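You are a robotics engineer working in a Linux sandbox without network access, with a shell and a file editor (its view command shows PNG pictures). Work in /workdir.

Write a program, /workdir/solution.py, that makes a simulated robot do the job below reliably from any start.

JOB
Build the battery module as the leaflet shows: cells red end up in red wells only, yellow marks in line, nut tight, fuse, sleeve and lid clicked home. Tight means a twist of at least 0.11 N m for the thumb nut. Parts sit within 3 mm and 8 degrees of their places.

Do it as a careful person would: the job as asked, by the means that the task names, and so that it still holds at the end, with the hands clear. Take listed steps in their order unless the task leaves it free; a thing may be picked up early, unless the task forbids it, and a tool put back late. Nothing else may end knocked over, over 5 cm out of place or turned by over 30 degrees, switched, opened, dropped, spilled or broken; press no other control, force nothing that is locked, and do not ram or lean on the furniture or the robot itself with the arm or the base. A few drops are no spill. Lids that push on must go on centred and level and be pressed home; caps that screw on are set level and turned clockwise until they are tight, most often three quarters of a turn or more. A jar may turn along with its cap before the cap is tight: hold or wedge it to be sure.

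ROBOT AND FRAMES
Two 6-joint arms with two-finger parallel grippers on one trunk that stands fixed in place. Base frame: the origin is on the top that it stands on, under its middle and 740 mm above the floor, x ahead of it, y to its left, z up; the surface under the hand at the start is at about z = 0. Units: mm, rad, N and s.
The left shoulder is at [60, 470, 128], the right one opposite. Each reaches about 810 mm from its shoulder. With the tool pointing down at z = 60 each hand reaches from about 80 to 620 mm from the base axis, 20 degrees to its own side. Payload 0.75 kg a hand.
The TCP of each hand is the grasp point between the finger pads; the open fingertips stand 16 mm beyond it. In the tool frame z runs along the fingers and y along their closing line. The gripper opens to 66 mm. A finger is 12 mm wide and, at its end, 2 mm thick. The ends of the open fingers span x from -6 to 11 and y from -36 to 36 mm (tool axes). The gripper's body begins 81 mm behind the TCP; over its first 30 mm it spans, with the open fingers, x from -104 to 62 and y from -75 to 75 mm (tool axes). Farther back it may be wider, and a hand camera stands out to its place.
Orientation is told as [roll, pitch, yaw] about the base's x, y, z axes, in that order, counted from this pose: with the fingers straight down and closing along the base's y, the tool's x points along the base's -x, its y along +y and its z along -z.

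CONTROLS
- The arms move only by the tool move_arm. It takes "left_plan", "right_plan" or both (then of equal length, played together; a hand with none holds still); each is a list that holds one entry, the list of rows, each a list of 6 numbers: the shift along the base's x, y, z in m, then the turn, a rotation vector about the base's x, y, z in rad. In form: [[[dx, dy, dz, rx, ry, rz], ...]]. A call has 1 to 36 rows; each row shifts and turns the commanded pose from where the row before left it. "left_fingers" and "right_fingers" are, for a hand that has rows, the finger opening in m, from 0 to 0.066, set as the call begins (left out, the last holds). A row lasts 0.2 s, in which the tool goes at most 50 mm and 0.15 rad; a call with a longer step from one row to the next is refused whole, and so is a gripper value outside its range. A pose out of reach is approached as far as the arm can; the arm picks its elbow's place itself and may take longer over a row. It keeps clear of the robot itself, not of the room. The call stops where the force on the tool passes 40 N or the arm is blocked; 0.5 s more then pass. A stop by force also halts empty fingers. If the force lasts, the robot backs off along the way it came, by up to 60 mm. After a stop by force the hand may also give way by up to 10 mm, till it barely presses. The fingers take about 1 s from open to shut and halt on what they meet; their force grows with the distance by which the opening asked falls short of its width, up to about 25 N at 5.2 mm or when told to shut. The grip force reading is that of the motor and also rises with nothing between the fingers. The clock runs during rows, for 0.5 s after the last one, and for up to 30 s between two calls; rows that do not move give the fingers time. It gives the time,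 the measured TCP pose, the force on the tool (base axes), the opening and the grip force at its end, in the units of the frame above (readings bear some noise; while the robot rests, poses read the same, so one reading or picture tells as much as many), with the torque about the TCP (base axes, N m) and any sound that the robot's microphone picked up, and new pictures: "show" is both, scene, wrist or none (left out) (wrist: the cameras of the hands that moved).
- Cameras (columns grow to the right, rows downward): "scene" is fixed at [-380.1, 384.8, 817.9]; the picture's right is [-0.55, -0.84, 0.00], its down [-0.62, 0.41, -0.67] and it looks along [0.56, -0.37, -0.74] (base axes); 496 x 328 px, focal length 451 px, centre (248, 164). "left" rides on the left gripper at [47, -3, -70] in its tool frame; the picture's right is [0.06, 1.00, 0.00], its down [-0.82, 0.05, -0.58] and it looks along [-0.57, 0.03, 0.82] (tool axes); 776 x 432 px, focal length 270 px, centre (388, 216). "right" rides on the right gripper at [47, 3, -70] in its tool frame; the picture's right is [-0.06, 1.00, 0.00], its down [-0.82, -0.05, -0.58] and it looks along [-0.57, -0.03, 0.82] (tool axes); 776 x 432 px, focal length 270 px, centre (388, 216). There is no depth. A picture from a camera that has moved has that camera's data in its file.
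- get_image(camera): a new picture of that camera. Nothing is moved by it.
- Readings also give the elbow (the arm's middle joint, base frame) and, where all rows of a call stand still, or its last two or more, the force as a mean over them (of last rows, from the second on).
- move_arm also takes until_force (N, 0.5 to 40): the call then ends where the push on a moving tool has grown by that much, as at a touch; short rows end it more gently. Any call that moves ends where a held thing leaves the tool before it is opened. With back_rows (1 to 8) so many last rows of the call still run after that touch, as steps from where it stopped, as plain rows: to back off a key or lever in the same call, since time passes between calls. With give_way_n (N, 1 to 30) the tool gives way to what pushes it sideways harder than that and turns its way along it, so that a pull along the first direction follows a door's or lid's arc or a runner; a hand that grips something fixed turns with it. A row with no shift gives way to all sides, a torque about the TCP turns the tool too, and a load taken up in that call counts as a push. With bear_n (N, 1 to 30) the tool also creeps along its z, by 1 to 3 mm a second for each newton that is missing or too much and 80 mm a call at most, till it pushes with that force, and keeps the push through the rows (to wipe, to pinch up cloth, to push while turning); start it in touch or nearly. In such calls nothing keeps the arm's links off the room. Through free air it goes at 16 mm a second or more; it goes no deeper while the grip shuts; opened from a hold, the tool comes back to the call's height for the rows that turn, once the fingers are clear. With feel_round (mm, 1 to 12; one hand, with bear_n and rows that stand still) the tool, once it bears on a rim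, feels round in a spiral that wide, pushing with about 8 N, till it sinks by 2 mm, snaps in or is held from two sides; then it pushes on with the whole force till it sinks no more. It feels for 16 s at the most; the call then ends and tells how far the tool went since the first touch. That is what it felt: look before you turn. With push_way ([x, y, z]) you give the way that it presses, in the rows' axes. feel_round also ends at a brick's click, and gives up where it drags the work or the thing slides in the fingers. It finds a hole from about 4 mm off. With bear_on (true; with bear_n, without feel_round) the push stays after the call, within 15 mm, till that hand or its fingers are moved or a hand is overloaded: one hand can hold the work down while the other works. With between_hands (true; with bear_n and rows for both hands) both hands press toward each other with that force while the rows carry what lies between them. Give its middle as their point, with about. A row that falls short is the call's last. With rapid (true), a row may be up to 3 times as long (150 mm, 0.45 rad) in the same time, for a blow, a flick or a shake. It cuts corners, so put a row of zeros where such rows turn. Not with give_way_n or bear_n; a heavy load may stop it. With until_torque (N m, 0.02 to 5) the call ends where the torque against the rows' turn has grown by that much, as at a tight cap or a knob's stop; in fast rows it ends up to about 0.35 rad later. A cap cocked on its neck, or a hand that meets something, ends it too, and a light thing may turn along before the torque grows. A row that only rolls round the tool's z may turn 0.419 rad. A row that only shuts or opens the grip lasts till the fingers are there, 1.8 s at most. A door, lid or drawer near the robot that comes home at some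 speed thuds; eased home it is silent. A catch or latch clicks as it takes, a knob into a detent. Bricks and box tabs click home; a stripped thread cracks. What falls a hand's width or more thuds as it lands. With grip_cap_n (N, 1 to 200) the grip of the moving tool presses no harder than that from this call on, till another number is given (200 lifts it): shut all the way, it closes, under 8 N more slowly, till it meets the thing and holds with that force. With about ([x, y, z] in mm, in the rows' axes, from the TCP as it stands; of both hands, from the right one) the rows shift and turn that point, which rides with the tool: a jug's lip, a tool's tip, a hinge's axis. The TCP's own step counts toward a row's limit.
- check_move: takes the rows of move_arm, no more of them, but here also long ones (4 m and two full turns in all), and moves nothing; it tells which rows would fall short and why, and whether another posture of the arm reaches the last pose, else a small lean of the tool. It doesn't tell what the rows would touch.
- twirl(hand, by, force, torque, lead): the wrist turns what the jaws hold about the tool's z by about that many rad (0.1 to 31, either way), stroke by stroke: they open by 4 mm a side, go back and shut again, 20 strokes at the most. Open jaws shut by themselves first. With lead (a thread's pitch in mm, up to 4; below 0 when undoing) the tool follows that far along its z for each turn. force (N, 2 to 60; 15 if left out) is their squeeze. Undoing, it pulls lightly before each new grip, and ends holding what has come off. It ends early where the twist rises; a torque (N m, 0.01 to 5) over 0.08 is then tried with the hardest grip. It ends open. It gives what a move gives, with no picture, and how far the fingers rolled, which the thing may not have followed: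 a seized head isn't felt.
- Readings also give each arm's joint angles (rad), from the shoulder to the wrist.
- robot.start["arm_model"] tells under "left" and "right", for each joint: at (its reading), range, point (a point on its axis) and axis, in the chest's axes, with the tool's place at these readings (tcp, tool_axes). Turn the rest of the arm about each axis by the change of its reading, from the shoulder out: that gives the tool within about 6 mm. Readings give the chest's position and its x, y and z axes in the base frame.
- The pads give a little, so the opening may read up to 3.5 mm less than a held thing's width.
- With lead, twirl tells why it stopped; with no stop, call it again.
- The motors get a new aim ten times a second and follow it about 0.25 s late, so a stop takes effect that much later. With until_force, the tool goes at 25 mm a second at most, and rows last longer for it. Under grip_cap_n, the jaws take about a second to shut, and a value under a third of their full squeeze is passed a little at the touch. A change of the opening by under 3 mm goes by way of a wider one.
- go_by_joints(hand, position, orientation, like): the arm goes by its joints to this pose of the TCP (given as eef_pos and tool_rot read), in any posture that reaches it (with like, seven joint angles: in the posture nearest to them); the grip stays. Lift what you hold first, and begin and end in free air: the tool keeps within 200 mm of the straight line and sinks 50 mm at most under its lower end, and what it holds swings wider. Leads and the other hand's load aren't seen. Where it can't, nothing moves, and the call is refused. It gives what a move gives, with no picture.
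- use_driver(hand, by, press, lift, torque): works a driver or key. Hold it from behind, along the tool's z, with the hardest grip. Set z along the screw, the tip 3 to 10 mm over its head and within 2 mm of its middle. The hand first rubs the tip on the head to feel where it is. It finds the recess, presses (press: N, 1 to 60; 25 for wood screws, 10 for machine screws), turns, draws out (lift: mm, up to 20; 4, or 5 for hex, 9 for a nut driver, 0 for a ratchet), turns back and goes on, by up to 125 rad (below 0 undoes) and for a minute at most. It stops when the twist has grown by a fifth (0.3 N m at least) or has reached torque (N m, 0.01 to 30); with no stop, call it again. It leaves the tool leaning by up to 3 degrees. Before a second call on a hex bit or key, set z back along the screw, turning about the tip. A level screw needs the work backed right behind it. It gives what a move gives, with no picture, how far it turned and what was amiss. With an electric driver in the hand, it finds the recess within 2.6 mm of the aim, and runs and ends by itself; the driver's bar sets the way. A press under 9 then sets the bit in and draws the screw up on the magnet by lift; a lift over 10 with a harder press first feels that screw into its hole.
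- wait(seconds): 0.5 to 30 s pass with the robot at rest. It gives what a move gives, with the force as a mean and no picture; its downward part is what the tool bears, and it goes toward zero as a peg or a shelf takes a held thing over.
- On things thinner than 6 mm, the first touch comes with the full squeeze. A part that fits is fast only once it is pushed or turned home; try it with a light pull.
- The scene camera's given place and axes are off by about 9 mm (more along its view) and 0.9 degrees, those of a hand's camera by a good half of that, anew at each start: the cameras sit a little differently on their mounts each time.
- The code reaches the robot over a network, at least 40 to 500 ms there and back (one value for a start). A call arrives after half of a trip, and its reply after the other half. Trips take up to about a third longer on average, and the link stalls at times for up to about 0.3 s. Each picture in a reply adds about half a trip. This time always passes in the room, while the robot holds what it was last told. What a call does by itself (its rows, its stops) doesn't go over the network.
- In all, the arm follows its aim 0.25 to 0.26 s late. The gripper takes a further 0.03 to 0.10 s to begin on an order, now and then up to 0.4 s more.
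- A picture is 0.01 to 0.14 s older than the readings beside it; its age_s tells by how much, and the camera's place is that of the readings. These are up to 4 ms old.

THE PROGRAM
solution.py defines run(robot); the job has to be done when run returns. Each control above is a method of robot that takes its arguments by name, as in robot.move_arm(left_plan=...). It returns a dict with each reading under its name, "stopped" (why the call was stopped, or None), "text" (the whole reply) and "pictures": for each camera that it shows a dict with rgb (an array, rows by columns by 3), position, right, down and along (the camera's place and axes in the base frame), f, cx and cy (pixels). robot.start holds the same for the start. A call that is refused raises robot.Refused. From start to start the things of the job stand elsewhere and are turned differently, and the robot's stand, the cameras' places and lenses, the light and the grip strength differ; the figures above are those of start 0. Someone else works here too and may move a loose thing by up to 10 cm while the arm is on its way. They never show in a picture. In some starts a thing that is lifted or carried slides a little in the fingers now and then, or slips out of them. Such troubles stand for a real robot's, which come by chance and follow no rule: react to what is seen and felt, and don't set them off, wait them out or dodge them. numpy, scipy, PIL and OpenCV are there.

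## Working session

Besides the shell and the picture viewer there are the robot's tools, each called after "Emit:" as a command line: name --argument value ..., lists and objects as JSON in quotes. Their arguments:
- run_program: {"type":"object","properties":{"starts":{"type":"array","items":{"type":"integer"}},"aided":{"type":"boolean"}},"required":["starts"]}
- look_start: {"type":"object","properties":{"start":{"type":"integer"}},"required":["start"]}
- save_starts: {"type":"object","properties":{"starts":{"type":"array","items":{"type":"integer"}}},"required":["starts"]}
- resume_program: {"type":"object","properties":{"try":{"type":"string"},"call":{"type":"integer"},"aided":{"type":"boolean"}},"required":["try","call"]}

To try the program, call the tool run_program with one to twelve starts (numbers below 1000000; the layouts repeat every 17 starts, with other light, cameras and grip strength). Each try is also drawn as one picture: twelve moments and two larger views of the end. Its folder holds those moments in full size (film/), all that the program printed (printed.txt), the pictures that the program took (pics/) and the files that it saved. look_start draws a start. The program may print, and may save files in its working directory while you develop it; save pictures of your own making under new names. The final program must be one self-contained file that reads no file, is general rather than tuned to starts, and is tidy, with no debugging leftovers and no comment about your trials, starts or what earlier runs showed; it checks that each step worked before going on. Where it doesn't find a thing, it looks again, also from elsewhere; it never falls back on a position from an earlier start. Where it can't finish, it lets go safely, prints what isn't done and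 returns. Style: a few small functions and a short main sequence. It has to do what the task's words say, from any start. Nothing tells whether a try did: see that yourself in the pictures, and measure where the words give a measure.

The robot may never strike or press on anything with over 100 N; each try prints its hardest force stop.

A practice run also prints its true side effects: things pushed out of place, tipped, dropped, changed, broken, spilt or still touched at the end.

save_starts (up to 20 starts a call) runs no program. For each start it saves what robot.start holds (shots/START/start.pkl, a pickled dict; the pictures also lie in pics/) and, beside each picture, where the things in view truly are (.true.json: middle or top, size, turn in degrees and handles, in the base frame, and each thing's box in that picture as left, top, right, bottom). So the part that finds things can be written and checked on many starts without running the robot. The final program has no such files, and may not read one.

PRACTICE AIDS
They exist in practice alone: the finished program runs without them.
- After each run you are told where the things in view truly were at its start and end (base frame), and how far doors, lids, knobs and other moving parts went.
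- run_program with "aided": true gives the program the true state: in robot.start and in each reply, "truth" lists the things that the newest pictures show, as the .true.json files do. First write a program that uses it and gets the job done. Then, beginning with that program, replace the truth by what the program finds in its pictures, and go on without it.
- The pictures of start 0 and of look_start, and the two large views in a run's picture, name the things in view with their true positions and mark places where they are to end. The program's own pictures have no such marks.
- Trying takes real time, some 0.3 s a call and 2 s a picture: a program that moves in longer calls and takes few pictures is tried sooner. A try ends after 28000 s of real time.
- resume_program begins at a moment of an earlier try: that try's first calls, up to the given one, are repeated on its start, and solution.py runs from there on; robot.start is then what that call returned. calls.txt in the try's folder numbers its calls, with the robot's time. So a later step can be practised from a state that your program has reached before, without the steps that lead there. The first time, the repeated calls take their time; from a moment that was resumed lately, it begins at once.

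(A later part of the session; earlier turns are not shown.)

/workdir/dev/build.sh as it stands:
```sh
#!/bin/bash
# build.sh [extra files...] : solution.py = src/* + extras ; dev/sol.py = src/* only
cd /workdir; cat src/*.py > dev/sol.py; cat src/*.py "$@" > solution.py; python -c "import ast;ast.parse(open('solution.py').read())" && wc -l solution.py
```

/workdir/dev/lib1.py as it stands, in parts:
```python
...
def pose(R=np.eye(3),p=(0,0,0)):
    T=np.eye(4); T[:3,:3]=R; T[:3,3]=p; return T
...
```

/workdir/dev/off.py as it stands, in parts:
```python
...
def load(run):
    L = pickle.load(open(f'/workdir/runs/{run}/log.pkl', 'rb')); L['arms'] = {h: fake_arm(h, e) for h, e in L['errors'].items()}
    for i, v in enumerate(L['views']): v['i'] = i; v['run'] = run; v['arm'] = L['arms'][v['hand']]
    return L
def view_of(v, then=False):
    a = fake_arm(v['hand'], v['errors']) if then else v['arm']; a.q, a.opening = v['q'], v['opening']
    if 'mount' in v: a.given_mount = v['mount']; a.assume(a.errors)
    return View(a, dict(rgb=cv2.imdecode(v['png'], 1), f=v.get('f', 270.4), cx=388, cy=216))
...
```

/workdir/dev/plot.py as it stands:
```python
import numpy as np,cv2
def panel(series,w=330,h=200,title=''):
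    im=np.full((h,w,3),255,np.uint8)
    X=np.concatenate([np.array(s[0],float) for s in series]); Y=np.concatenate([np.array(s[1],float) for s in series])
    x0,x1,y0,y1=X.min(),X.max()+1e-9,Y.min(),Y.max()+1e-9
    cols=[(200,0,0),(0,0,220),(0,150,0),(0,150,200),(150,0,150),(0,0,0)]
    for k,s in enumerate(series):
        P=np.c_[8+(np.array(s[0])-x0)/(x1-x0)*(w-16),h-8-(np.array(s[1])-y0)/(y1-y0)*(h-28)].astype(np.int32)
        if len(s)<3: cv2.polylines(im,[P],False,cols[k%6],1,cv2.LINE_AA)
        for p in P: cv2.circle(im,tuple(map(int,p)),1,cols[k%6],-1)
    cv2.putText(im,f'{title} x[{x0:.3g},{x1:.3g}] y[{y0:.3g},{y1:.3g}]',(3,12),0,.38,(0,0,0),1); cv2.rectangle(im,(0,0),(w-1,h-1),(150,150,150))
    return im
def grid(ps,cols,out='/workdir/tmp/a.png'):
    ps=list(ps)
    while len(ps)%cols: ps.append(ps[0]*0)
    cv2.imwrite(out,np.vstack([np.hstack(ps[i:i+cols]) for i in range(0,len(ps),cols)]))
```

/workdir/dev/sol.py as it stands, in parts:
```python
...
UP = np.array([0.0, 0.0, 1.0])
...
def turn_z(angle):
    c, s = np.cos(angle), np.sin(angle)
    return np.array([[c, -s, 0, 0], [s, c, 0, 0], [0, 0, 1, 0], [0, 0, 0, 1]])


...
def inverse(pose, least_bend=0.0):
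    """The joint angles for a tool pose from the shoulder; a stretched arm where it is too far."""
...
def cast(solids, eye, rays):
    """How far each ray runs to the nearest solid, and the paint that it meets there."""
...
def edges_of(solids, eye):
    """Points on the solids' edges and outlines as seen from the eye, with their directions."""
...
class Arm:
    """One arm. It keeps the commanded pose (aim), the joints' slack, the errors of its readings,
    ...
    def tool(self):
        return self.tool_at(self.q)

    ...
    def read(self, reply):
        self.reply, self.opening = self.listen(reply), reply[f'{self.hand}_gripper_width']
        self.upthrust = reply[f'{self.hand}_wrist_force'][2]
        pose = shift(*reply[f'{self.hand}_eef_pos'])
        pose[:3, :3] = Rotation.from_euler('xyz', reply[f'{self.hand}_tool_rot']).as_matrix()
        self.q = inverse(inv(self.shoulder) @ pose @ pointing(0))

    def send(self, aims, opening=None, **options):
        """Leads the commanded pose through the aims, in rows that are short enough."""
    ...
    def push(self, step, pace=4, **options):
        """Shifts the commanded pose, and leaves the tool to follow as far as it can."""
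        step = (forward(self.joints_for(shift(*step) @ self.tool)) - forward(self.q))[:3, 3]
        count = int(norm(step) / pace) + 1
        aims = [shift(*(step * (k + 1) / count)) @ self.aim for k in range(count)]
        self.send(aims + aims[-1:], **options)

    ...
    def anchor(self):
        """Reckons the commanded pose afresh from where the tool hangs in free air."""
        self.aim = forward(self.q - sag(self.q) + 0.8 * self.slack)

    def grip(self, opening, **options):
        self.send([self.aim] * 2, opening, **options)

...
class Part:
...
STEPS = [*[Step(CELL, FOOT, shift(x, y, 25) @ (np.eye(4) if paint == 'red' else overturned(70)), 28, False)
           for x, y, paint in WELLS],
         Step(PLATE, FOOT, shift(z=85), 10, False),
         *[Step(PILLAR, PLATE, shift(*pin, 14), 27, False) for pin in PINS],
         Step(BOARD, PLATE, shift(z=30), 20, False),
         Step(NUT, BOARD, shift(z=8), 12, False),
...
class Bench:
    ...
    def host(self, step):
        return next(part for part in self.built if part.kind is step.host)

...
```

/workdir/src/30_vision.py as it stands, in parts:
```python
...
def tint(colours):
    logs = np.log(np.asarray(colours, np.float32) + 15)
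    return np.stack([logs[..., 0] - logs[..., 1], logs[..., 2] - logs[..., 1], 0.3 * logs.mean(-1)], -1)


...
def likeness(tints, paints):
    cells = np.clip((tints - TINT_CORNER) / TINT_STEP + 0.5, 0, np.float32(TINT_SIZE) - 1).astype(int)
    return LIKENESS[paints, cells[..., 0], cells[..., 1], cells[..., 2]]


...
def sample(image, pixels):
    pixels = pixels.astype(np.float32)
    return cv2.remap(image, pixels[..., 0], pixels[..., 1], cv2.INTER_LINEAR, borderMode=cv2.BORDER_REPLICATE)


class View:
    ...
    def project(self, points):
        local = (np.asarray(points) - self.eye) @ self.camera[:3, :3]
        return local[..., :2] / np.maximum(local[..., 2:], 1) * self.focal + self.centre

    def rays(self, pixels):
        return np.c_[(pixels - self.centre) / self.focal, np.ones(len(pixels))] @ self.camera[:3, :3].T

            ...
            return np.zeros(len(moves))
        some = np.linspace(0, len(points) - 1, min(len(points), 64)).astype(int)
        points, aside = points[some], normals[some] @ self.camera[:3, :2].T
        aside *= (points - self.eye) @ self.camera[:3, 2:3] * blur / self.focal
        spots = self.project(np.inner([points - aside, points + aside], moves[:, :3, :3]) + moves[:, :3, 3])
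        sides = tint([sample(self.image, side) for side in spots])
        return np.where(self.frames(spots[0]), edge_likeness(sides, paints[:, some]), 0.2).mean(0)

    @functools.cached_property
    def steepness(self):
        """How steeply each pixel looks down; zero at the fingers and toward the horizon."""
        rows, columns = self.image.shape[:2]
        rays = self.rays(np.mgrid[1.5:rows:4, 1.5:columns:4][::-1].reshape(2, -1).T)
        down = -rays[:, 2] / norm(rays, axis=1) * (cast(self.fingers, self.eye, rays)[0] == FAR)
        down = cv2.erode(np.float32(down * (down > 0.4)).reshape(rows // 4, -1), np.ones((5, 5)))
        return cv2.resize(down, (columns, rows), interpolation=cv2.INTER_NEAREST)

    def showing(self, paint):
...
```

Emit:
resume_program --try "021_start5" --call 430 --aided true

```text
start 5: the program ran to its end; ended at 704 s after 152 calls; force stops 1, the hardest at 40 N; side effects: mod nut is still touched; picture: runs/022_start5/film.png
truly, at the start (base frame, mm): battery cell middle [216.0, 130.0, 35.0], turned -114.0 degrees; battery cell middle [295.0, 60.0, 43.0], turned -86.0 degrees; battery cell middle [344.0, 114.0, 43.0], turned -86.0 degrees; battery cell middle [72.0, -85.0, 35.0], turned -143.0 degrees; battery cell middle [351.0, 14.0, 43.0], turned -86.0 degrees; battery cell middle [71.0, -221.0, 35.0], turned -19.0 degrees; battery cell middle [347.0, 64.0, 43.0], turned -86.0 degrees; link plate middle [161.0, -285.0, 25.0], turned 83.0 degrees; contact pillar middle [424.0, -153.0, 8.0], turned 123.0 degrees; contact pillar middle [332.0, -167.0, 8.0], turned 138.0 degrees; control board middle [443.0, -425.0, 18.0], turned -110.0 degrees; thumb nut middle [192.0, -589.0, 10.0], turned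 -119.0 degrees; pink fuse middle [375.0, -129.0, 12.0], turned -150.0 degrees; module sleeve middle [376.0, -316.0, 68.0], turned -97.0 degrees; module lid middle [493.0, -441.0, 8.0], turned 84.0 degrees; cell board middle [323.0, 37.0, 11.0], turned -86.0 degrees
truly, at the end (base frame, mm): battery cell middle [214.0, -138.0, 60.0], turned -169.0 degrees; battery cell middle [256.0, -163.0, 60.0], turned 4.0 degrees; battery cell middle [256.0, -139.0, 60.0], turned -100.0 degrees; battery cell middle [234.0, -126.0, 60.0], turned -83.0 degrees; battery cell middle [213.0, -162.0, 60.0], turned -109.0 degrees; link plate middle [231.0, -155.0, 110.0], turned -92.0 degrees; contact pillar middle [253.0, -155.0, 108.0], turned -41.0 degrees; contact pillar middle [209.0, -154.0, 107.0], turned 50.0 degrees; control board middle [231.0, -155.0, 123.0], turned -94.0 degrees; thumb nut middle [231.0, -155.0, 138.0], turned -142.0 degrees; pink fuse middle [375.0, -129.0, 12.0], turned -150.0 degrees; module sleeve middle [376.0, -316.0, 68.0], turned -97.0 degrees; module lid middle [494.0, -441.0, 8.0], turned 84.0 degrees; module foot middle [231.0, -150.0, 31.0], turned -91.0 degrees; cell board middle [321.0, 35.0, 11.0], turned -86.0 degrees; parts board middle [210.0, -445.0, 8.0], turned -90.0 degrees
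l q6 -0.34 z 150.9 tz -0.16 F [-1. -3.  1.] w 23.9 [(24.0, 128.0, 3), (-94.0, 115.0, 3)]  
roll q6 -0.24 z 151.1 tz -0.12 F [-3. -6. -1.] w 23.9 [(18.0, 129.0, 3), (-94.0, 115.0, 3)]  
roll q6 -0.14 z 151.2 tz -0.13 F [-1. -2. -0.] w 23.9 [(12.0, 129.0, 3), (-94.0, 115.0, 3)]  
roll q6 -0.04 z 151.5 tz -0.09 F [-3. -6.  0.] w 23.9 [(6.0, 129.0, 4), (-94.0, 115.0, 4)]  
roll q6 0.37 z 151.8 tz -0.15 F [-1. -2.  1.] w 23.7 [(-16.0, 129.0, 5), (-95.0, 114.0, 5)]  
roll q6 0.47 z 152.1 tz -0.13 F [-2. -4. -0.] w 23.7 [(-22.0, 129.0, 5), (-94.0, 114.0, 5)]  
roll q6 0.57 z 152.3 tz -0.12 F [-3. -5.  0.] w 23.7 [(-28.0, 130.0, 6), (-94.0, 114.0, 6)]  
roll q6 0.67 z 152.5 tz -0.15 F [-2. -2.  2.] w 23.7 [(-33.0, 130.0, 6), (-94.0, 114.0, 6)]  
roll q6 0.76 z 152.6 tz -0.12 F [-3. -3.  0.] w 23.7 [(-39.0, 130.0, 6), (-94.0, 114.0, 6)]  
roll q6 0.87 z 152.7 tz -0.09 F [-2. -3.  1.] w 23.7 [(-44.0, 130.0, 7), (-94.0, 113.0, 7)]  
roll q6 0.97 z 152.8 tz -0.10 F [-2. -2.  1.] w 23.7 [(-50.0, 130.0, 7), (-93.0, 113.0, 7)]  
roll q6 1.07 z 152.9 tz -0.14 F [-1. -1.  2.] w 23.7 [(-56.0, 130.0, 7), (-93.0, 113.0, 7)]  
roll q6 1.18 z 153.0 tz -0.12 F [-3. -4.  0.] w 23.7 [(-62.0, 130.0, 7), (-93.0, 113.0, 7)]  
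roll q6 1.27 z 153.1 tz -0.13 F [-3. -3. -0.] w 23.7 [(-68.0, 130.0, 8), (-93.0, 113.0, 7)]  
roll q6 1.37 z 153.1 tz -0.13 F [-3. -2. -2.] w 23.7 [(-73.0, 130.0, 8), (-93.0, 113.0, 8)]  
roll q6 1.47 z 153.2 tz -0.13 F [-5. -4.  0.] w 23.7 [(-79.0, 130.0, 8), (-93.0, 113.0, 8)]  
roll q6 1.58 z 153.2 tz -0.15 F [-3. -5. -1.] w 23.7 [(-85.0, 130.0, 8), (-92.0, 113.0, 8)]  
roll q6 1.67 z 153.3 tz -0.17 F [-3. -4. -0.] w 23.7 [(-90.0, 130.0, 8), (-92.0, 113.0, 8)]  
roll q6 1.78 z 153.3 tz -0.12 F [-2. -2. -0.] w 23.7 [(-96.0, 130.0, 8), (-93.0, 114.0, 8)]  
roll q6 1.88 z 153.3 tz -0.11 F [-2. -2. -0.] w 23.7 [(-102.0, 130.0, 8), (-93.0, 114.0, 8)]  
roll q6 1.98 z 153.2 tz -0.14 F [-1. -2. -0.] w 23.7 [(-108.0, 130.0, 7), (-93.0, 114.0, 7)]  
roll q6 2.08 z 152.9 tz -0.11 F [2. 3. 2.] w 23.7 [(-113.0, 130.0, 7), (-93.0, 114.0, 7)]  
roll q6 2.17 z 152.7 tz -0.06 F [-0.  1.  1.] w 23.7 [(-119.0, 130.0, 6), (-94.0, 114.0, 6)]  
roll q6 2.58 z 152.4 tz -0.06 F [-2. -2. -1.] w 23.7 [(-142.0, 130.0, 6), (-93.0, 115.0, 6)]  
open q6 2.58 z 152.6 tz -0.11 F [-1. -2.  0.] w 33.8 [(-142.0, 128.0, 1), (-93.0, 115.0, 1)]  
back q6 -0.41 z 150.8 tz 0.08 F [-3. -6. -2.] w 33.8   
shut q6 -0.41 z 150.9 tz 0.11 F [-3. -7. -0.] w 23.3 [(-142.0, 128.0, 1), (-94.0, 115.0, 1)]
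```

```bash
cd /workdir; head -n 42 runs/022_start5/printed.txt | sed 's/  */ /g; s/\.0,/,/g'
```

```text
start q6 0.03 z 156.4 tz -0.04 F [ 3. 1. 11.] w 23.1 [(-16, 129, 0), (-91, 115, 0)] 
ease q6 0.03 z 156.4 tz -0.06 F [2. 0. 9.] w 23.1 [(-16, 129, 0), (-91, 115, 0)] 
roll q6 0.43 z 156.7 tz -0.14 F [2. 3. 7.] w 23.1 [(-39, 129, 0), (-92, 115, 0)] 
roll q6 0.53 z 156.7 tz -0.14 F [ 1. -0. 6.] w 23.1 [(-45, 129, 0), (-92, 115, 0)] 
roll q6 0.63 z 156.6 tz -0.12 F [2. 4. 9.] w 23.1 [(-51, 129, 0), (-92, 115, 0)] 
roll q6 0.73 z 156.6 tz -0.11 F [1. 1. 8.] w 23.1 [(-57, 129, 0), (-92, 115, 0)] 
roll q6 0.83 z 156.4 tz -0.13 F [2. 2. 7.] w 23.1 [(-62, 129, 0), (-92, 115, 0)] 
roll q6 0.93 z 156.4 tz -0.09 F [2. 2. 9.] w 23.1 [(-68, 129, 0), (-92, 115, 0)] 
roll q6 1.33 z 156.4 tz -0.15 F [1. 2. 6.] w 23.1 [(-91, 129, 0), (-93, 115, 0)] 
roll q6 1.43 z 156.3 tz -0.05 F [2. 2. 6.] w 23.1 [(-97, 129, 0), (-93, 115, 0)] 
roll q6 1.83 z 156.3 tz -0.12 F [-0. -0. 4.] w 23.1 [(-119, 129, 0), (-93, 115, 0)] 
roll q6 1.92 z 156.2 tz -0.10 F [2. 3. 6.] w 23.1 [(-125, 129, 0), (-93, 115, 0)] 
roll q6 2.03 z 156.2 tz -0.10 F [2. 2. 4.] w 23.1 [(-131, 129, 0), (-93, 115, 0)] 
roll q6 2.13 z 156.1 tz -0.12 F [2. 2. 5.] w 23.1 [(-137, 129, 0), (-93, 115, 0)] 
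roll q6 2.23 z 156.1 tz -0.13 F [2. 2. 5.] w 23.1 [(-142, 129, 0), (-93, 115, 0)] 
open q6 2.23 z 154.2 tz -0.09 F [1. 1. 2.] w 34.2 [(-142, 129, 0), (-92, 115, 0)] 
back q6 -0.76 z 151.1 tz 0.07 F [-4. -6. -2.] w 34.2 
shut q6 -0.76 z 151.2 tz 0.13 F [-3. -4. -0.] w 23.5 [(-142, 129, 1), (-93, 115, 1)] 
roll q6 -0.67 z 151.3 tz -0.04 F [-2. -4. -0.] w 23.5 [(-148, 129, 2), (-94, 115, 2)] 
roll q6 -0.26 z 151.4 tz -0.13 F [-3. -4. 1.] w 23.5 [(-171, 129, 2), (-94, 115, 2)] 
roll q6 -0.16 z 151.5 tz -0.13 F [-1. -3. -0.] w 23.5 [(-176, 129, 2), (-94, 114, 2)] 
roll q6 -0.07 z 151.6 tz -0.11 F [-2. -2. 0.] w 23.5 [(178, 129, 3), (-95, 114, 3)] 
roll q6 0.03 z 151.7 tz -0.12 F [-1. -1. 2.] w 23.5 [(173, 129, 3), (-95, 114, 3)] 
roll q6 0.14 z 151.7 tz -0.10 F [-2. -3. 1.] w 23.5 [(166, 129, 3), (-95, 114, 3)] 
roll q6 0.24 z 151.7 tz -0.12 F [-1. -1. 1.] w 23.5 [(161, 129, 3), (-95, 114, 3)] 
roll q6 0.34 z 151.8 tz -0.16 F [1. 0. 2.] w 23.5 [(155, 129, 3), (-94, 114, 3)] 
roll q6 0.45 z 151.8 tz -0.09 F [0. 3. 3.] w 23.5 [(149, 129, 3), (-94, 114, 3)] 
roll q6 0.55 z 151.9 tz -0.16 F [-3. -3. -0.] w 23.5 [(144, 129, 4), (-94, 114, 4)] 
roll q6 0.65 z 151.9 tz -0.16 F [-2. -3. -1.] w 23.5 [(138, 129, 4), (-94, 114, 4)] 
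roll q6 0.74 z 152.1 tz -0.14 F [-3. -2. 0.] w 23.5 [(132, 129, 4), (-94, 114, 4)] 
roll q6 0.84 z 152.2 tz -0.16 F [-3. -3. -1.] w 23.5 [(126, 130, 4), (-94, 114, 4)] 
roll q6 0.95 z 152.3 tz -0.13 F [-2. -3. 0.] w 23.5 [(120, 130, 4), (-93, 114, 4)] 
roll q6 1.05 z 152.4 tz -0.13 F [-3. -3. 0.] w 23.5 [(115, 130, 4), (-94, 114, 4)] 
roll q6 1.15 z 152.4 tz -0.10 F [-2. -3. 0.] w 23.5 [(109, 130, 4), (-93, 114, 4)] 
roll q6 1.25 z 152.5 tz -0.17 F [-2. -2. 1.] w 23.5 [(103, 130, 4), (-93, 115, 4)] 
roll q6 1.35 z 152.4 tz -0.14 F [-3. -5. 0.] w 23.5 [(97, 130, 4), (-93, 115, 4)] 
roll q6 1.45 z 152.5 tz -0.10 F [-3. -4. 0.] w 23.3 [(91, 130, 4), (-93, 115, 4)] 
roll q6 1.55 z 152.5 tz -0.10 F [-0. -0. 1.] w 23.3 [(86, 130, 4), (-92, 115, 4)] 
roll q6 1.66 z 152.4 tz -0.12 F [ 0. -0. 1.] w 23.3 [(80, 130, 4), (-92, 115, 3)] 
roll q6 1.76 z 152.4 tz -0.11 F [-0. -2. 0.] w 23.3 [(74, 130, 3), (-93, 116, 3)] 
roll q6 1.85 z 152.3 tz -0.09 F [-2. -4. -0.] w 23.3 [(69, 130, 3), (-93, 116, 3)] 
roll q6 1.96 z 152.0 tz -0.12 F [-1. -3. 0.] w 23.3 [(63, 130, 3), (-93, 115, 3)] 
```

```bash
cd /workdir && cat > exp/nut2.py <<'E'

def run(robot):
    pic = robot.get_image(camera='right')['pictures']
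    class R:
        start = {**robot.start, 'pictures': pic}
        def __getattr__(s, k): return getattr(robot, k)
    arm = Arm(R(), 'right'); arm.anchor()
    def show(tag, pic=True):
        r = arm.reply; t = ''
        if pic:
            T = {t['name']: t for t in robot.get_image(camera='right')['truth']}
            t = [(int(T[n]['yaw']), int(T[n]['foot_top_z'][0]), T[n]['tilt']) for n in ('thumb nut', 'control board') if n in T], T['thumb nut']['centre'][:2]
        print(tag, 'q6 %.3f/%.3f' % (arm.q[5], inverse(arm.aim)[5]), np.round(r['right_eef_pos'], 1), 'tz %.2f' % (arm.tool[:3, 2] @ r['right_ft_torque']), 'F', np.round(r['right_wrist_force']), 'w', r['right_gripper_width'], t, r.get('heard') or '', (r['stopped'] or '')[:90])
    def roll(to, pace=.14, opening=None, **k):
        a = to - inverse(arm.aim)[5]; n = int(abs(a) / pace) + 1
        aims = [arm.aim @ turn_z(a * (i + 1) / n) for i in range(n)]
        try: arm.send(aims + aims[-1:] * 2, opening, **k)
        except Trouble: return True
    arm.push(3 * UP); show('ease'); print([k for k in arm.reply])
    for stroke in range(12):
        stop = roll(2.3, until_torque=0.1); show('roll')
        if stop: break
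        arm.grip(36); roll(-2.3); show('back', False); arm.grip(0)
    arm.grip(36); roll(-2.3); show('back'); arm.grip(0)
    for i in range(24):
        roll(inverse(arm.aim)[5] + (0.03 if i < 14 else .1)); show('more')
    arm.grip(36); show('open')
E
dev/build.sh exp/nut2.py
```

```text
1483 solution.py
```

Emit:
resume_program --try "021_start5" --call 430 --aided true

```text
start 5: the program ran to its end; ended at 818 s after 99 calls; force stops 0; side effects: none; picture: runs/023_start5/film.png
truly, at the start (base frame, mm): battery cell middle [216.0, 130.0, 35.0], turned -114.0 degrees; battery cell middle [295.0, 60.0, 43.0], turned -86.0 degrees; battery cell middle [344.0, 114.0, 43.0], turned -86.0 degrees; battery cell middle [72.0, -85.0, 35.0], turned -143.0 degrees; battery cell middle [351.0, 14.0, 43.0], turned -86.0 degrees; battery cell middle [71.0, -221.0, 35.0], turned -19.0 degrees; battery cell middle [347.0, 64.0, 43.0], turned -86.0 degrees; link plate middle [161.0, -285.0, 25.0], turned 83.0 degrees; contact pillar middle [424.0, -153.0, 8.0], turned 123.0 degrees; contact pillar middle [332.0, -167.0, 8.0], turned 138.0 degrees; control board middle [443.0, -425.0, 18.0], turned -110.0 degrees; thumb nut middle [192.0, -589.0, 10.0], turned -119.0 degrees; pink fuse middle [375.0, -129.0, 12.0], turned -150.0 degrees; module sleeve middle [376.0, -316.0, 68.0], turned -97.0 degrees; module lid middle [493.0, -441.0, 8.0], turned 84.0 degrees; cell board middle [323.0, 37.0, 11.0], turned -86.0 degrees
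truly, at the end (base frame, mm): battery cell middle [234.0, -175.0, 60.0], turned -119.0 degrees; battery cell middle [212.0, -138.0, 60.0], turned -171.0 degrees; battery cell middle [255.0, -163.0, 60.0], turned 5.0 degrees; battery cell middle [235.0, -126.0, 60.0], turned -82.0 degrees; battery cell middle [212.0, -162.0, 60.0], turned -109.0 degrees; link plate middle [233.0, -148.0, 110.0], turned -90.0 degrees; control board middle [233.0, -148.0, 123.0], turned -92.0 degrees; thumb nut middle [233.0, -148.0, 133.0], turned -65.0 degrees; pink fuse middle [375.0, -129.0, 12.0], turned -150.0 degrees; module sleeve middle [376.0, -316.0, 68.0], turned -97.0 degrees; module foot middle [230.0, -150.0, 31.0], turned -91.0 degrees; cell board middle [321.0, 35.0, 11.0], turned -86.0 degrees; parts board middle [210.0, -445.0, 8.0], turned -90.0 degrees; leaflet middle [559.0, -44.0, 133.0], turned -88.0 degrees
 ([(-46, 123, 1), (-98, 115, 1)], [231.0, -152.0])  
more q6 -2.093/-2.090 [ 232.1 -157.6  151.1] tz -0.27 F [-0.  1. -0.] w 23.3 ([(-47, 123, 1), (-98, 115, 1)], [231.0, -152.0])  
more q6 -2.059/-2.060 [ 232.1 -157.1  150.9] tz -0.26 F [1. 2. 0.] w 23.1 ([(-48, 123, 2), (-99, 115, 2)], [231.0, -152.0])  
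more q6 -2.035/-2.030 [ 232.1 -157.   151. ] tz -0.31 F [-2. -2.  0.] w 23.1 ([(-49, 123, 2), (-99, 115, 2)], [231.0, -152.0])  
more q6 -2.005/-2.000 [ 232.  -156.9  151.1] tz -0.29 F [-2. -3.  0.] w 23.1 ([(-50, 123, 2), (-99, 115, 2)], [231.0, -152.0])  
more q6 -1.977/-1.970 [ 232.  -156.8  151.1] tz -0.33 F [-2. -2.  0.] w 23.1 ([(-51, 123, 2), (-99, 115, 2)], [231.0, -151.0])  
more q6 -1.950/-1.940 [ 232.  -156.6  151.2] tz -0.36 F [-1. -2. -0.] w 23.1 ([(-53, 123, 2), (-100, 115, 2)], [231.0, -151.0])  
more q6 -1.921/-1.910 [ 231.9 -156.4  151.2] tz -0.37 F [-2. -2.  0.] w 23.1 ([(-54, 124, 2), (-100, 115, 2)], [231.0, -151.0])  
more q6 -1.887/-1.880 [ 231.9 -156.3  151.3] tz -0.42 F [-1. -2. -0.] w 23.1 ([(-56, 124, 2), (-100, 115, 2)], [231.0, -151.0])  
more q6 -1.793/-1.780 [ 231.8 -156.   151.4] tz -0.43 F [-0.  0.  0.] w 23.3 ([(-61, 124, 2), (-101, 115, 2)], [231.0, -151.0])  
more q6 -1.691/-1.680 [ 231.9 -155.9  151.6] tz -0.47 F [-0. -0. -0.] w 23.3 ([(-66, 124, 2), (-101, 115, 2)], [231.0, -151.0])  
more q6 -1.598/-1.580 [ 232.2 -156.   152. ] tz -0.47 F [-1. -2.  0.] w 23.3 ([(-70, 124, 2), (-102, 115, 2)], [231.0, -151.0])  
more q6 -1.501/-1.480 [ 232.5 -156.1  152.2] tz -0.55 F [-1. -2. -0.] w 23.5 ([(-74, 124, 2), (-102, 116, 2)], [231.0, -151.0])  
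more q6 -1.398/-1.380 [ 233.6 -156.5  152.3] tz -0.48 F [-0. -0.  0.] w 23.7 ([(-74, 124, 2), (-102, 115, 2)], [231.0, -150.0])  
more q6 -1.295/-1.280 [ 234.7 -157.4  152.2] tz -0.24 F [ 1.  1. -0.] w 23.3 ([(-73, 124, 3), (-100, 115, 3)], [232.0, -150.0])  
more q6 -1.195/-1.180 [ 235.4 -158.   152.2] tz -0.31 F [-0. -2.  1.] w 23.1 ([(-74, 124, 3), (-101, 114, 3)], [232.0, -149.0])  
more q6 -1.098/-1.080 [ 236.2 -158.4  152.3] tz -0.36 F [4. 3. 3.] w 23.1 ([(-75, 124, 3), (-102, 114, 3)], [232.0, -149.0])  
more q6 -0.991/-0.980 [ 236.6 -159.1  152.4] tz -0.12 F [3. 1. 1.] w 20.4 ([(-67, 124, 2), (-93, 115, 2)], [232.0, -146.0])  
more q6 -0.899/-0.880 [ 237.8 -159.6  152. ] tz -0.29 F [4. 1. 3.] w 20.4 ([(-72, 123, 2), (-98, 114, 2)], [234.0, -146.0])  
open q6 -0.887/-0.880 [ 235.8 -158.8  152. ] tz -0.09 F [0. 0. 2.] w 36.3 ([(-65, 123, 0), (-92, 115, 0)], [233.0, -148.0])
```

```bash
cd /workdir; head -n 27 runs/023_start5/printed.txt | sed 's/  */ /g; s/\.0,/,/g' | cut -c1-230
```

```text
ease q6 0.030/0.030 [ 233.6 -157.8 156.5] tz -0.09 F [ 1. -0. 4.] w 23.1 ([(-16, 129, 0), (-91, 115, 0)], [234, -150.0]) 
['stopped', 'text', 'clock', 'left_eef_pos', 'left_tool_rot', 'left_wrist_force', 'left_ft_torque', 'left_gripper_width', 'left_gripper_force', 'left_joint angles', 'left_elbow', 'right_eef_pos', 'right_tool_rot', 'right_wrist_for
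roll q6 2.292/2.300 [ 233.4 -155.4 156. ] tz -0.15 F [4. 5. 7.] w 23.1 ([(-146, 128, 0), (-92, 115, 0)], [233, -151.0]) 
back q6 -2.269/-2.300 [ 232.3 -157.7 150. ] tz 0.13 F [4. 8. 1.] w 36.1 
roll q6 2.291/2.300 [ 233.7 -158.3 150.4] tz -0.13 F [6. 7. 2.] w 23.5 ([(-50, 129, 2), (-95, 115, 2)], [232, -150.0]) 
back q6 -2.270/-2.300 [ 232.4 -157.6 149.3] tz 0.08 F [ 4. 6. -1.] w 35.7 
roll q6 2.287/2.300 [ 233.1 -158.5 150.2] tz -0.10 F [3. 3. 0.] w 23.7 ([(50, 128, 1), (-94, 115, 1)], [232, -151.0]) 
back q6 -2.275/-2.300 [ 232.3 -157.8 149.7] tz 0.11 F [4. 9. 1.] w 35.7 
roll q6 2.294/2.300 [ 233. -157.8 149.8] tz -0.09 F [5. 6. 1.] w 23.3 ([(149, 127, 1), (-95, 115, 1)], [232, -152.0]) 
back q6 -2.270/-2.300 [ 232.5 -157.7 149.8] tz 0.06 F [5. 7. 2.] w 36.3 
roll q6 2.298/2.300 [ 232.9 -158.6 149.7] tz -0.06 F [6. 7. 1.] w 23.3 ([(-112, 126, 1), (-95, 115, 1)], [232, -152.0]) 
back q6 -2.274/-2.300 [ 232.3 -157.4 149.8] tz 0.07 F [3. 7. 0.] w 36.3 
roll q6 2.290/2.300 [ 233.8 -158.6 149.9] tz -0.15 F [4. 6. 2.] w 23.7 ([(-13, 126, 1), (-95, 115, 1)], [233, -152.0]) 
back q6 -2.276/-2.300 [ 232.4 -157.6 149.6] tz 0.07 F [5. 9. 1.] w 35.7 
roll q6 2.291/2.300 [ 233.3 -158.5 150.1] tz -0.08 F [6. 7. 0.] w 23.5 ([(88, 125, 1), (-94, 115, 1)], [232, -151.0]) 
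back q6 -2.271/-2.300 [ 231.9 -157.4 149.7] tz 0.11 F [3. 6. 0.] w 35.5 
roll q6 2.294/2.300 [ 233.9 -158.5 150.2] tz -0.08 F [5. 7. 1.] w 23.3 ([(-173, 124, 2), (-94, 115, 2)], [232, -151.0]) 
back q6 -2.271/-2.300 [ 232.4 -157.5 149.3] tz 0.08 F [ 4. 7. -0.] w 36.3 
roll q6 1.749/1.749 [ 233.5 -159.1 150.8] tz 0.11 F [-1. 1. 1.] w 23.7 ([(-43, 124, 2), (-95, 115, 2)], [231, -152.0]) stopped in row 30 (right hand): the torque grew by the amount asked; the commanded pose is
back q6 -2.290/-2.300 [ 234.4 -160.6 150.5] tz 0.12 F [-1. -3. -0.] w 35.7 ([(-40, 123, 0), (-92, 115, 0)], [233, -152.0]) 
more q6 -2.265/-2.270 [ 234.3 -159.2 150.6] tz -0.15 F [-0. -2. 0.] w 23.7 ([(-41, 123, 1), (-93, 115, 1)], [233, -154.0]) 
more q6 -2.245/-2.240 [ 233.8 -158.9 150.4] tz -0.13 F [ 0. 0. -0.] w 23.7 ([(-42, 123, 1), (-95, 115, 1)], [233, -154.0]) 
more q6 -2.210/-2.210 [ 232.9 -158.5 150.7] tz -0.13 F [-1. -1. 0.] w 23.3 ([(-43, 123, 1), (-95, 115, 1)], [232, -153.0]) 
more q6 -2.178/-2.180 [ 232.4 -158.1 150.7] tz -0.09 F [-0. -1. -0.] w 23.5 ([(-44, 123, 1), (-96, 115, 1)], [231, -153.0]) 
more q6 -2.154/-2.150 [ 232.4 -158. 150.9] tz -0.17 F [-2. -2. 0.] w 23.3 ([(-45, 123, 1), (-97, 115, 1)], [231, -153.0]) 
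more q6 -2.119/-2.120 [ 232.2 -157.8 151. ] tz -0.27 F [-0. 0. -0.] w 23.3 ([(-46, 123, 1), (-98, 115, 1)], [231, -152.0]) 
more q6 -2.093/-2.090 [ 232.1 -157.6 151.1] tz -0.27 F [-0. 1. -0.] w 23.3 ([(-47, 123, 1), (-98, 115, 1)], [231, -152.0]) 
```

```bash
cd /workdir && python - <<'E'
import re
p='src/30_vision.py'; s=open(p).read()
s=s.replace('''    @functools.cached_property
    def steepness''','''    def favours(self, solids, others):
        """How much better the picture goes with the solids than without them, from -1 to 1."""
        corners = np.clip(self.project(edges_of(solids, self.eye)[0]), 0, 2 * self.centre)
        pixels = corners.min(0) + np.ptp(corners, axis=0) * np.indices((40, 40)).reshape(2, -1).T / 39
        with_them, without = (cast(scene + self.fingers, self.eye, self.rays(pixels))[1] for scene in (solids + others, others))
        tints = tint(sample(self.image, pixels[None])[0])
        return (likeness(tints, with_them) - likeness(tints, without)).sum() / ((with_them != without).sum() + 10)

    @functools.cached_property
    def steepness''')
open(p,'w').write(s)
E
cd dev && cat > s1.py <<'E'
from off import *
K={k.name:k for k in vars(sol).values() if isinstance(k,Kind)}
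for run in sys.argv[1:]:
    L=load(run); V=L['views']; out=[];out2=[]
    for v in V:
        n=[f[0] for f in v['fits']]
        if n[:2]==['JIG','FOOT'] and len(n)==3:
            st=int(v['tag']); view=view_of(v); parts=[Part(K[a],b) for a,b in v['parts']]
            D=v['fits'][0][2]@inv(parts[0].pose); built=[Part(p.kind,D@p.pose) for p in parts[:st+2]]
            me=Part(STEPS[st].kind,v['fits'][2][1]); oth=sum([p.solids for p in built],[])
            out.append(f"{st}:{view.favours(me.solids,oth):.2f}/{v['fits'][2][3]:.2f}")
            if st<14:
                nx=STEPS[st+1]; host=next(p for p in built+[me] if p.kind is nx.host)
                out2.append(f"{st+1}:{view.favours(Part(nx.kind,host.pose@nx.place).solids,oth+me.solids):.2f}")
    print(run,'present',*out); print('   absent',*out2)
E
python s1.py 021_start{0,3,5,7,10,12}
```

```text
021_start0 present 0:0.42/0.73 1:0.51/0.74 2:0.47/0.63 3:0.48/0.57 4:0.45/0.83 5:0.45/0.86 6:0.27/0.89 7:0.53/0.93 8:0.37/0.73 9:0.37/0.71
   absent 1:-0.74 2:-0.71 3:-0.61 4:-0.16 5:-0.40 6:-0.59 7:-0.39 8:-0.55 9:-0.56 10:-0.76
021_start3 present 0:0.37/0.43 1:0.51/0.68 2:0.49/0.65 3:0.40/0.31
   absent 1:-0.50 2:-0.30 3:-0.69 4:-0.24
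021_start5 present 0:0.45/0.72 1:0.52/0.67 2:0.59/0.84 3:0.61/0.89 4:0.45/0.91 5:0.66/0.77 6:0.66/0.67 7:0.53/0.92 8:0.30/0.84 9:0.41/0.79 10:0.59/0.82 11:0.40/0.60 12:0.69/0.78
   absent 1:-0.70 2:-0.28 3:-0.69 4:-0.73 5:-0.21 6:-0.72 7:-0.45 8:-0.61 9:-0.29 10:-0.77 11:-0.72 12:-0.48 13:-0.41
021_start7 present 0:0.43/0.66 1:0.55/0.81 2:0.58/0.82 3:0.40/0.70 4:0.61/0.69 5:0.49/0.86 6:0.38/0.92 7:0.54/0.93 8:0.51/0.81 9:0.28/0.85 10:0.55/0.76 11:0.61/0.61 12:0.58/0.64
   absent 1:-0.71 2:-0.39 3:-0.49 4:-0.24 5:-0.72 6:-0.65 7:-0.38 8:-0.31 9:-0.54 10:-0.76 11:-0.66 12:-0.42 13:-0.59
021_start10 present 0:0.39/0.55 1:0.44/0.51 2:0.50/0.68 3:0.51/0.78 4:0.49/0.86 5:0.35/0.80 6:0.27/0.87 7:0.54/0.95 8:0.48/0.89 9:0.42/0.76 10:0.67/0.92 11:0.33/0.58
   absent 1:-0.46 2:-0.70 3:-0.65 4:-0.76 5:-0.57 6:-0.64 7:-0.30 8:-0.35 9:-0.41 10:-0.77 11:-0.83 12:-0.32
021_start12 present 0:0.37/0.58 1:0.48/0.54 2:0.60/0.71 3:0.39/0.56 4:0.59/0.47 5:0.50/0.65 6:0.27/0.89 7:0.47/0.90 8:0.45/0.75 9:0.54/0.78 10:0.43/0.88 11:0.43/0.56 12:0.47/0.56
   absent 1:-0.62 2:-0.73 3:-0.74 4:-0.16 5:-0.70 6:-0.69 7:-0.39 8:-0.58 9:-0.59 10:-0.76 11:-0.42 12:-0.29 13:-0.58
```

```bash
cd /workdir/dev && cat moved.py; for s in 0 3 5 7 10 12; do python moved.py 021_start$s | cut -c1-200 | head -8; done; grep -E "^(==|TROUBLE|PLAN|SURVEY|   level)" ../runs/021_start10/notes.txt | sed 's/  */ /g' | cut -c1-170 | sed -n 10,42p; grep -B3 -A3 stopped ../runs/021_start5/notes.txt | sed 's/  */ /g' | cut -c1-260 | head
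```

```text
"""moved.py run : when things' truth changed"""
from off import *
L=load(sys.argv[1]); last={}
for v in L['views']:
    for t in v['truth'] or []:
        if t['name'] in ('battery cell','contact pillar'): continue
        if t['name'] in last and norm(np.array(t['centre'])-last[t['name']][0])>3: print(t['name'],last[t['name']],'->',t['centre'],v['i'],v['tag'],v['hand'])
        last[t['name']]=(t['centre'],v['i'])
link plate ([76.0, -181.0, 25.0], 79) -> [-3.0, -165.0, 25.0] 80 7 right
link plate ([-3.0, -165.0, 25.0], 115) -> [-4.0, -163.0, 50.0] 116 7 right
link plate ([-4.0, -163.0, 50.0], 116) -> [238.0, -48.0, 145.0] 117 7 right
link plate ([238.0, -48.0, 145.0], 117) -> [236.0, -49.0, 130.0] 118 7 right
link plate ([236.0, -49.0, 130.0], 118) -> [235.0, -50.0, 125.0] 119 7 right
link plate ([235.0, -50.0, 125.0], 119) -> [235.0, -51.0, 110.0] 120 7 right
module lid ([388.0, -405.0, 8.0], 138) -> [385.0, -403.0, 32.0] 139 10 right
module lid ([385.0, -403.0, 32.0], 139) -> [480.0, -252.0, 51.0] 140 10 right
link plate ([161.0, -285.0, 25.0], 79) -> [161.0, -286.0, 51.0] 80 7 right
link plate ([161.0, -286.0, 51.0], 80) -> [237.0, -152.0, 140.0] 81 7 right
link plate ([237.0, -152.0, 140.0], 81) -> [236.0, -150.0, 132.0] 82 7 right
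link plate ([236.0, -150.0, 132.0], 82) -> [234.0, -150.0, 124.0] 83 7 right
link plate ([234.0, -150.0, 124.0], 83) -> [234.0, -150.0, 110.0] 84 7 right
control board ([443.0, -425.0, 18.0], 100) -> [443.0, -425.0, 43.0] 101 10 right
control board ([443.0, -425.0, 43.0], 101) -> [236.0, -153.0, 162.0] 102 10 right
control board ([236.0, -153.0, 162.0], 102) -> [235.0, -153.0, 153.0] 103 10 right
cell board ([352.0, 161.0, 11.0], 65) -> [351.0, 164.0, 11.0] 66 5 left
link plate ([47.0, -123.0, 25.0], 81) -> [46.0, -125.0, 49.0] 82 7 right
link plate ([46.0, -125.0, 49.0], 82) -> [285.0, -98.0, 146.0] 83 7 right
link plate ([285.0, -98.0, 146.0], 83) -> [285.0, -100.0, 134.0] 84 7 right
link plate ([285.0, -100.0, 134.0], 84) -> [284.0, -100.0, 123.0] 85 7 right
link plate ([284.0, -100.0, 123.0], 85) -> [284.0, -102.0, 110.0] 86 7 right
control board ([308.0, -549.0, 8.0], 102) -> [306.0, -548.0, 33.0] 103 10 right
control board ([306.0, -548.0, 33.0], 103) -> [285.0, -103.0, 166.0] 104 10 right
pen ([696.0, -475.0, 75.0], 14) -> [719.0, -488.0, 75.0] 14 cal left
pen ([719.0, -488.0, 75.0], 14) -> [696.0, -475.0, 75.0] 15 cal left
pen ([696.0, -475.0, 75.0], 67) -> [719.0, -488.0, 75.0] 67 3 right
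pen ([719.0, -488.0, 75.0], 67) -> [696.0, -475.0, 75.0] 69 3 right
pen ([696.0, -475.0, 75.0], 70) -> [719.0, -488.0, 75.0] 70 3 right
pen ([719.0, -488.0, 75.0], 70) -> [696.0, -475.0, 75.0] 71 3 left
pen ([696.0, -475.0, 75.0], 88) -> [719.0, -488.0, 75.0] 88 3 right
pen ([719.0, -488.0, 75.0], 88) -> [696.0, -475.0, 75.0] 90 3 left
link plate ([143.0, -220.0, 25.0], 131) -> [143.0, -219.0, 51.0] 132 7 right
link plate ([143.0, -219.0, 51.0], 132) -> [283.0, -45.0, 144.0] 133 7 right
link plate ([283.0, -45.0, 144.0], 133) -> [282.0, -48.0, 129.0] 134 7 right
link plate ([282.0, -48.0, 129.0], 134) -> [285.0, -50.0, 124.0] 135 7 right
link plate ([285.0, -50.0, 124.0], 135) -> [286.0, -50.0, 110.0] 136 7 right
control board ([453.0, -367.0, 18.0], 158) -> [473.0, -376.0, 8.0] 159 10 right
module lid ([400.0, -361.0, 8.0], 177) -> [400.0, -361.0, 33.0] 178 10 right
module lid ([400.0, -361.0, 33.0], 178) -> [205.0, -175.0, 37.0] 179 10 right
PLAN 142 0.5 1s right cell build [ 220. -105. 68. 0. -0. 61.] [261. 14. 95. -0. -0. -15.]
 level 0.6 offset [0 0 0] miss [-0.3 0.3] error 0.0
== step 3 cell 180
PLAN 180 2.3 1s left cell build [121. 329. 69. -0. -15. 64.] [281. -23. 95. -0. -15. -90.]
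TROUBLE 190 stopped in row 9 (left hand): the held thing left the tool; the commanded pose is now the measured one
SURVEY v55..70 11 s sle(440,-50,68) cel(364,221,44/180) cel(319,311,41/180) cel(342,267,43/180) cel(119,334,34) pla(113,161,14) boa(304,-201,17/11) lid(365,-363,9) nut(32
PLAN 224 3.5 1s left cell build [121. 334. 69. 0. -14. 171.] [281. -23. 95. -0. -15. -90.]
TROUBLE 233 stopped in row 9 (left hand): the held thing left the tool; the commanded pose is now the measured one
SURVEY v73..88 24 s sle(439,-50,69) cel(364,221,43/180) cel(342,266,43/180) cel(320,311,43/180) cel(116,338,35) pla(113,161,15) boa(304,-201,17/12) lid(365,-363,9) nut(32
PLAN 267 3.9 1s left cell build [116. 338. 70. 0. 0. -62.] [281. -25. 95. 0. -0. 75.]
 level 0.2 offset [0 0 0] miss [-0.5 -0.5] error 0.0
== step 4 cell 304
PLAN 304 7.2 4s left cell build [342. 266. 78. 0. -0. -33.] [281. 26. 95. 0. -0. -60.]
 level 17.5 offset [0 0 0] miss [-0. 0.7] error 0.0
== step 5 cell 334
PLAN 334 7.2 5s left cell build [320. 311. 78. -0. -0. -37.] [260. -11. 95. 0. -0. -60.]
 level 16.7 offset [0 0 0] miss [-0.5 0.7] error 0.0
== step 6 cell 362
PLAN 362 8.4 1s left cell build [364. 221. 78. -0. 0. -34.] [303. -10. 95. 0. -0. -60.]
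 level 17.4 offset [0 0 0] miss [-0.2 0.5] error 0.0
== step 7 link plate 391
PLAN 391 0.7 0s left link plate build [ 113. 161. 37. 1. 0. -116.] [281. 2. 119. 0. 0. 180.]
 level 0.3 offset [0 0 0] miss [-0. 0.1] error 0.0
== step 8 pillar 427
PLAN 427 1.5 0s left pillar build [ 115. 4. 22. 0. -15. -130.] [258. 4. 120. 0. -15. -31.]
 level 0.3 offset [0 0 0] miss [ 0.8 -1.7] error 0.0
== step 9 pillar 463
PLAN 463 2.8 0s right pillar build [ 85. -256. 23. -0. 0. 78.] [302. 2. 121. -0. -0. -1.]
 level -0.7 offset [0 0 0] miss [-0. -0.4] error 0.0
== step 10 control board 497
PLAN 497 1.2 0s right control board build [ 302. -202. 27. 5. -5. 14.] [282. -3. 133. -0. -15. 90.]
 level 8.5 offset [0 0 0] miss [1.1 1.5] error 0.0
 level 8.8 offset [0 0 0] miss [-0.1 1.6] error 0.0
 23 l glance [ 317.5 231.2 249.6 -0.3 5.6 -108.8] F [-1.7 2.6 -2.8] w 65.9 
 25 l glance [405.6 399.4 252. 0.2 5.5 -77.8] F [ 4.8 -0.9 0.3] w 65.9 
 27 l glance [404.3 399.7 249.4 -0.1 5.8 53.9] F [ 7.8 -0.9 2.1] w 65.9 
 29 l glance [394.6 581.4 251.2 -0.6 5.5 84. ] F [-5.6 -1.2 -3.3] w 65.9 {'stopped': 'stopped in row 7 (left hand): the force on the tool passed its limit at 40 N (the readings are from after the stop); the commanded pose is now the measured one', 'stopped in 
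TROUBLE 29 stopped in row 7 (left hand): the force on the tool passed its limit at 40 N (the readings are from after the 
 31 l glance [389.7 590.8 260.5 -1. 5.2 -45.7] F [-6.8 -2.6 -3.2] w 65.9 
 33 l glance [155. 98.6 209.6 -1.3 -42.9 -74.8] F [ 3.8 -6.7 2.3] w 65.9 
 35 l glance [ 317.5 -11.1 212.8 -0.9 -31.8 -120.4] F [-9.9 11.3 -4.3] w 65.9 
```

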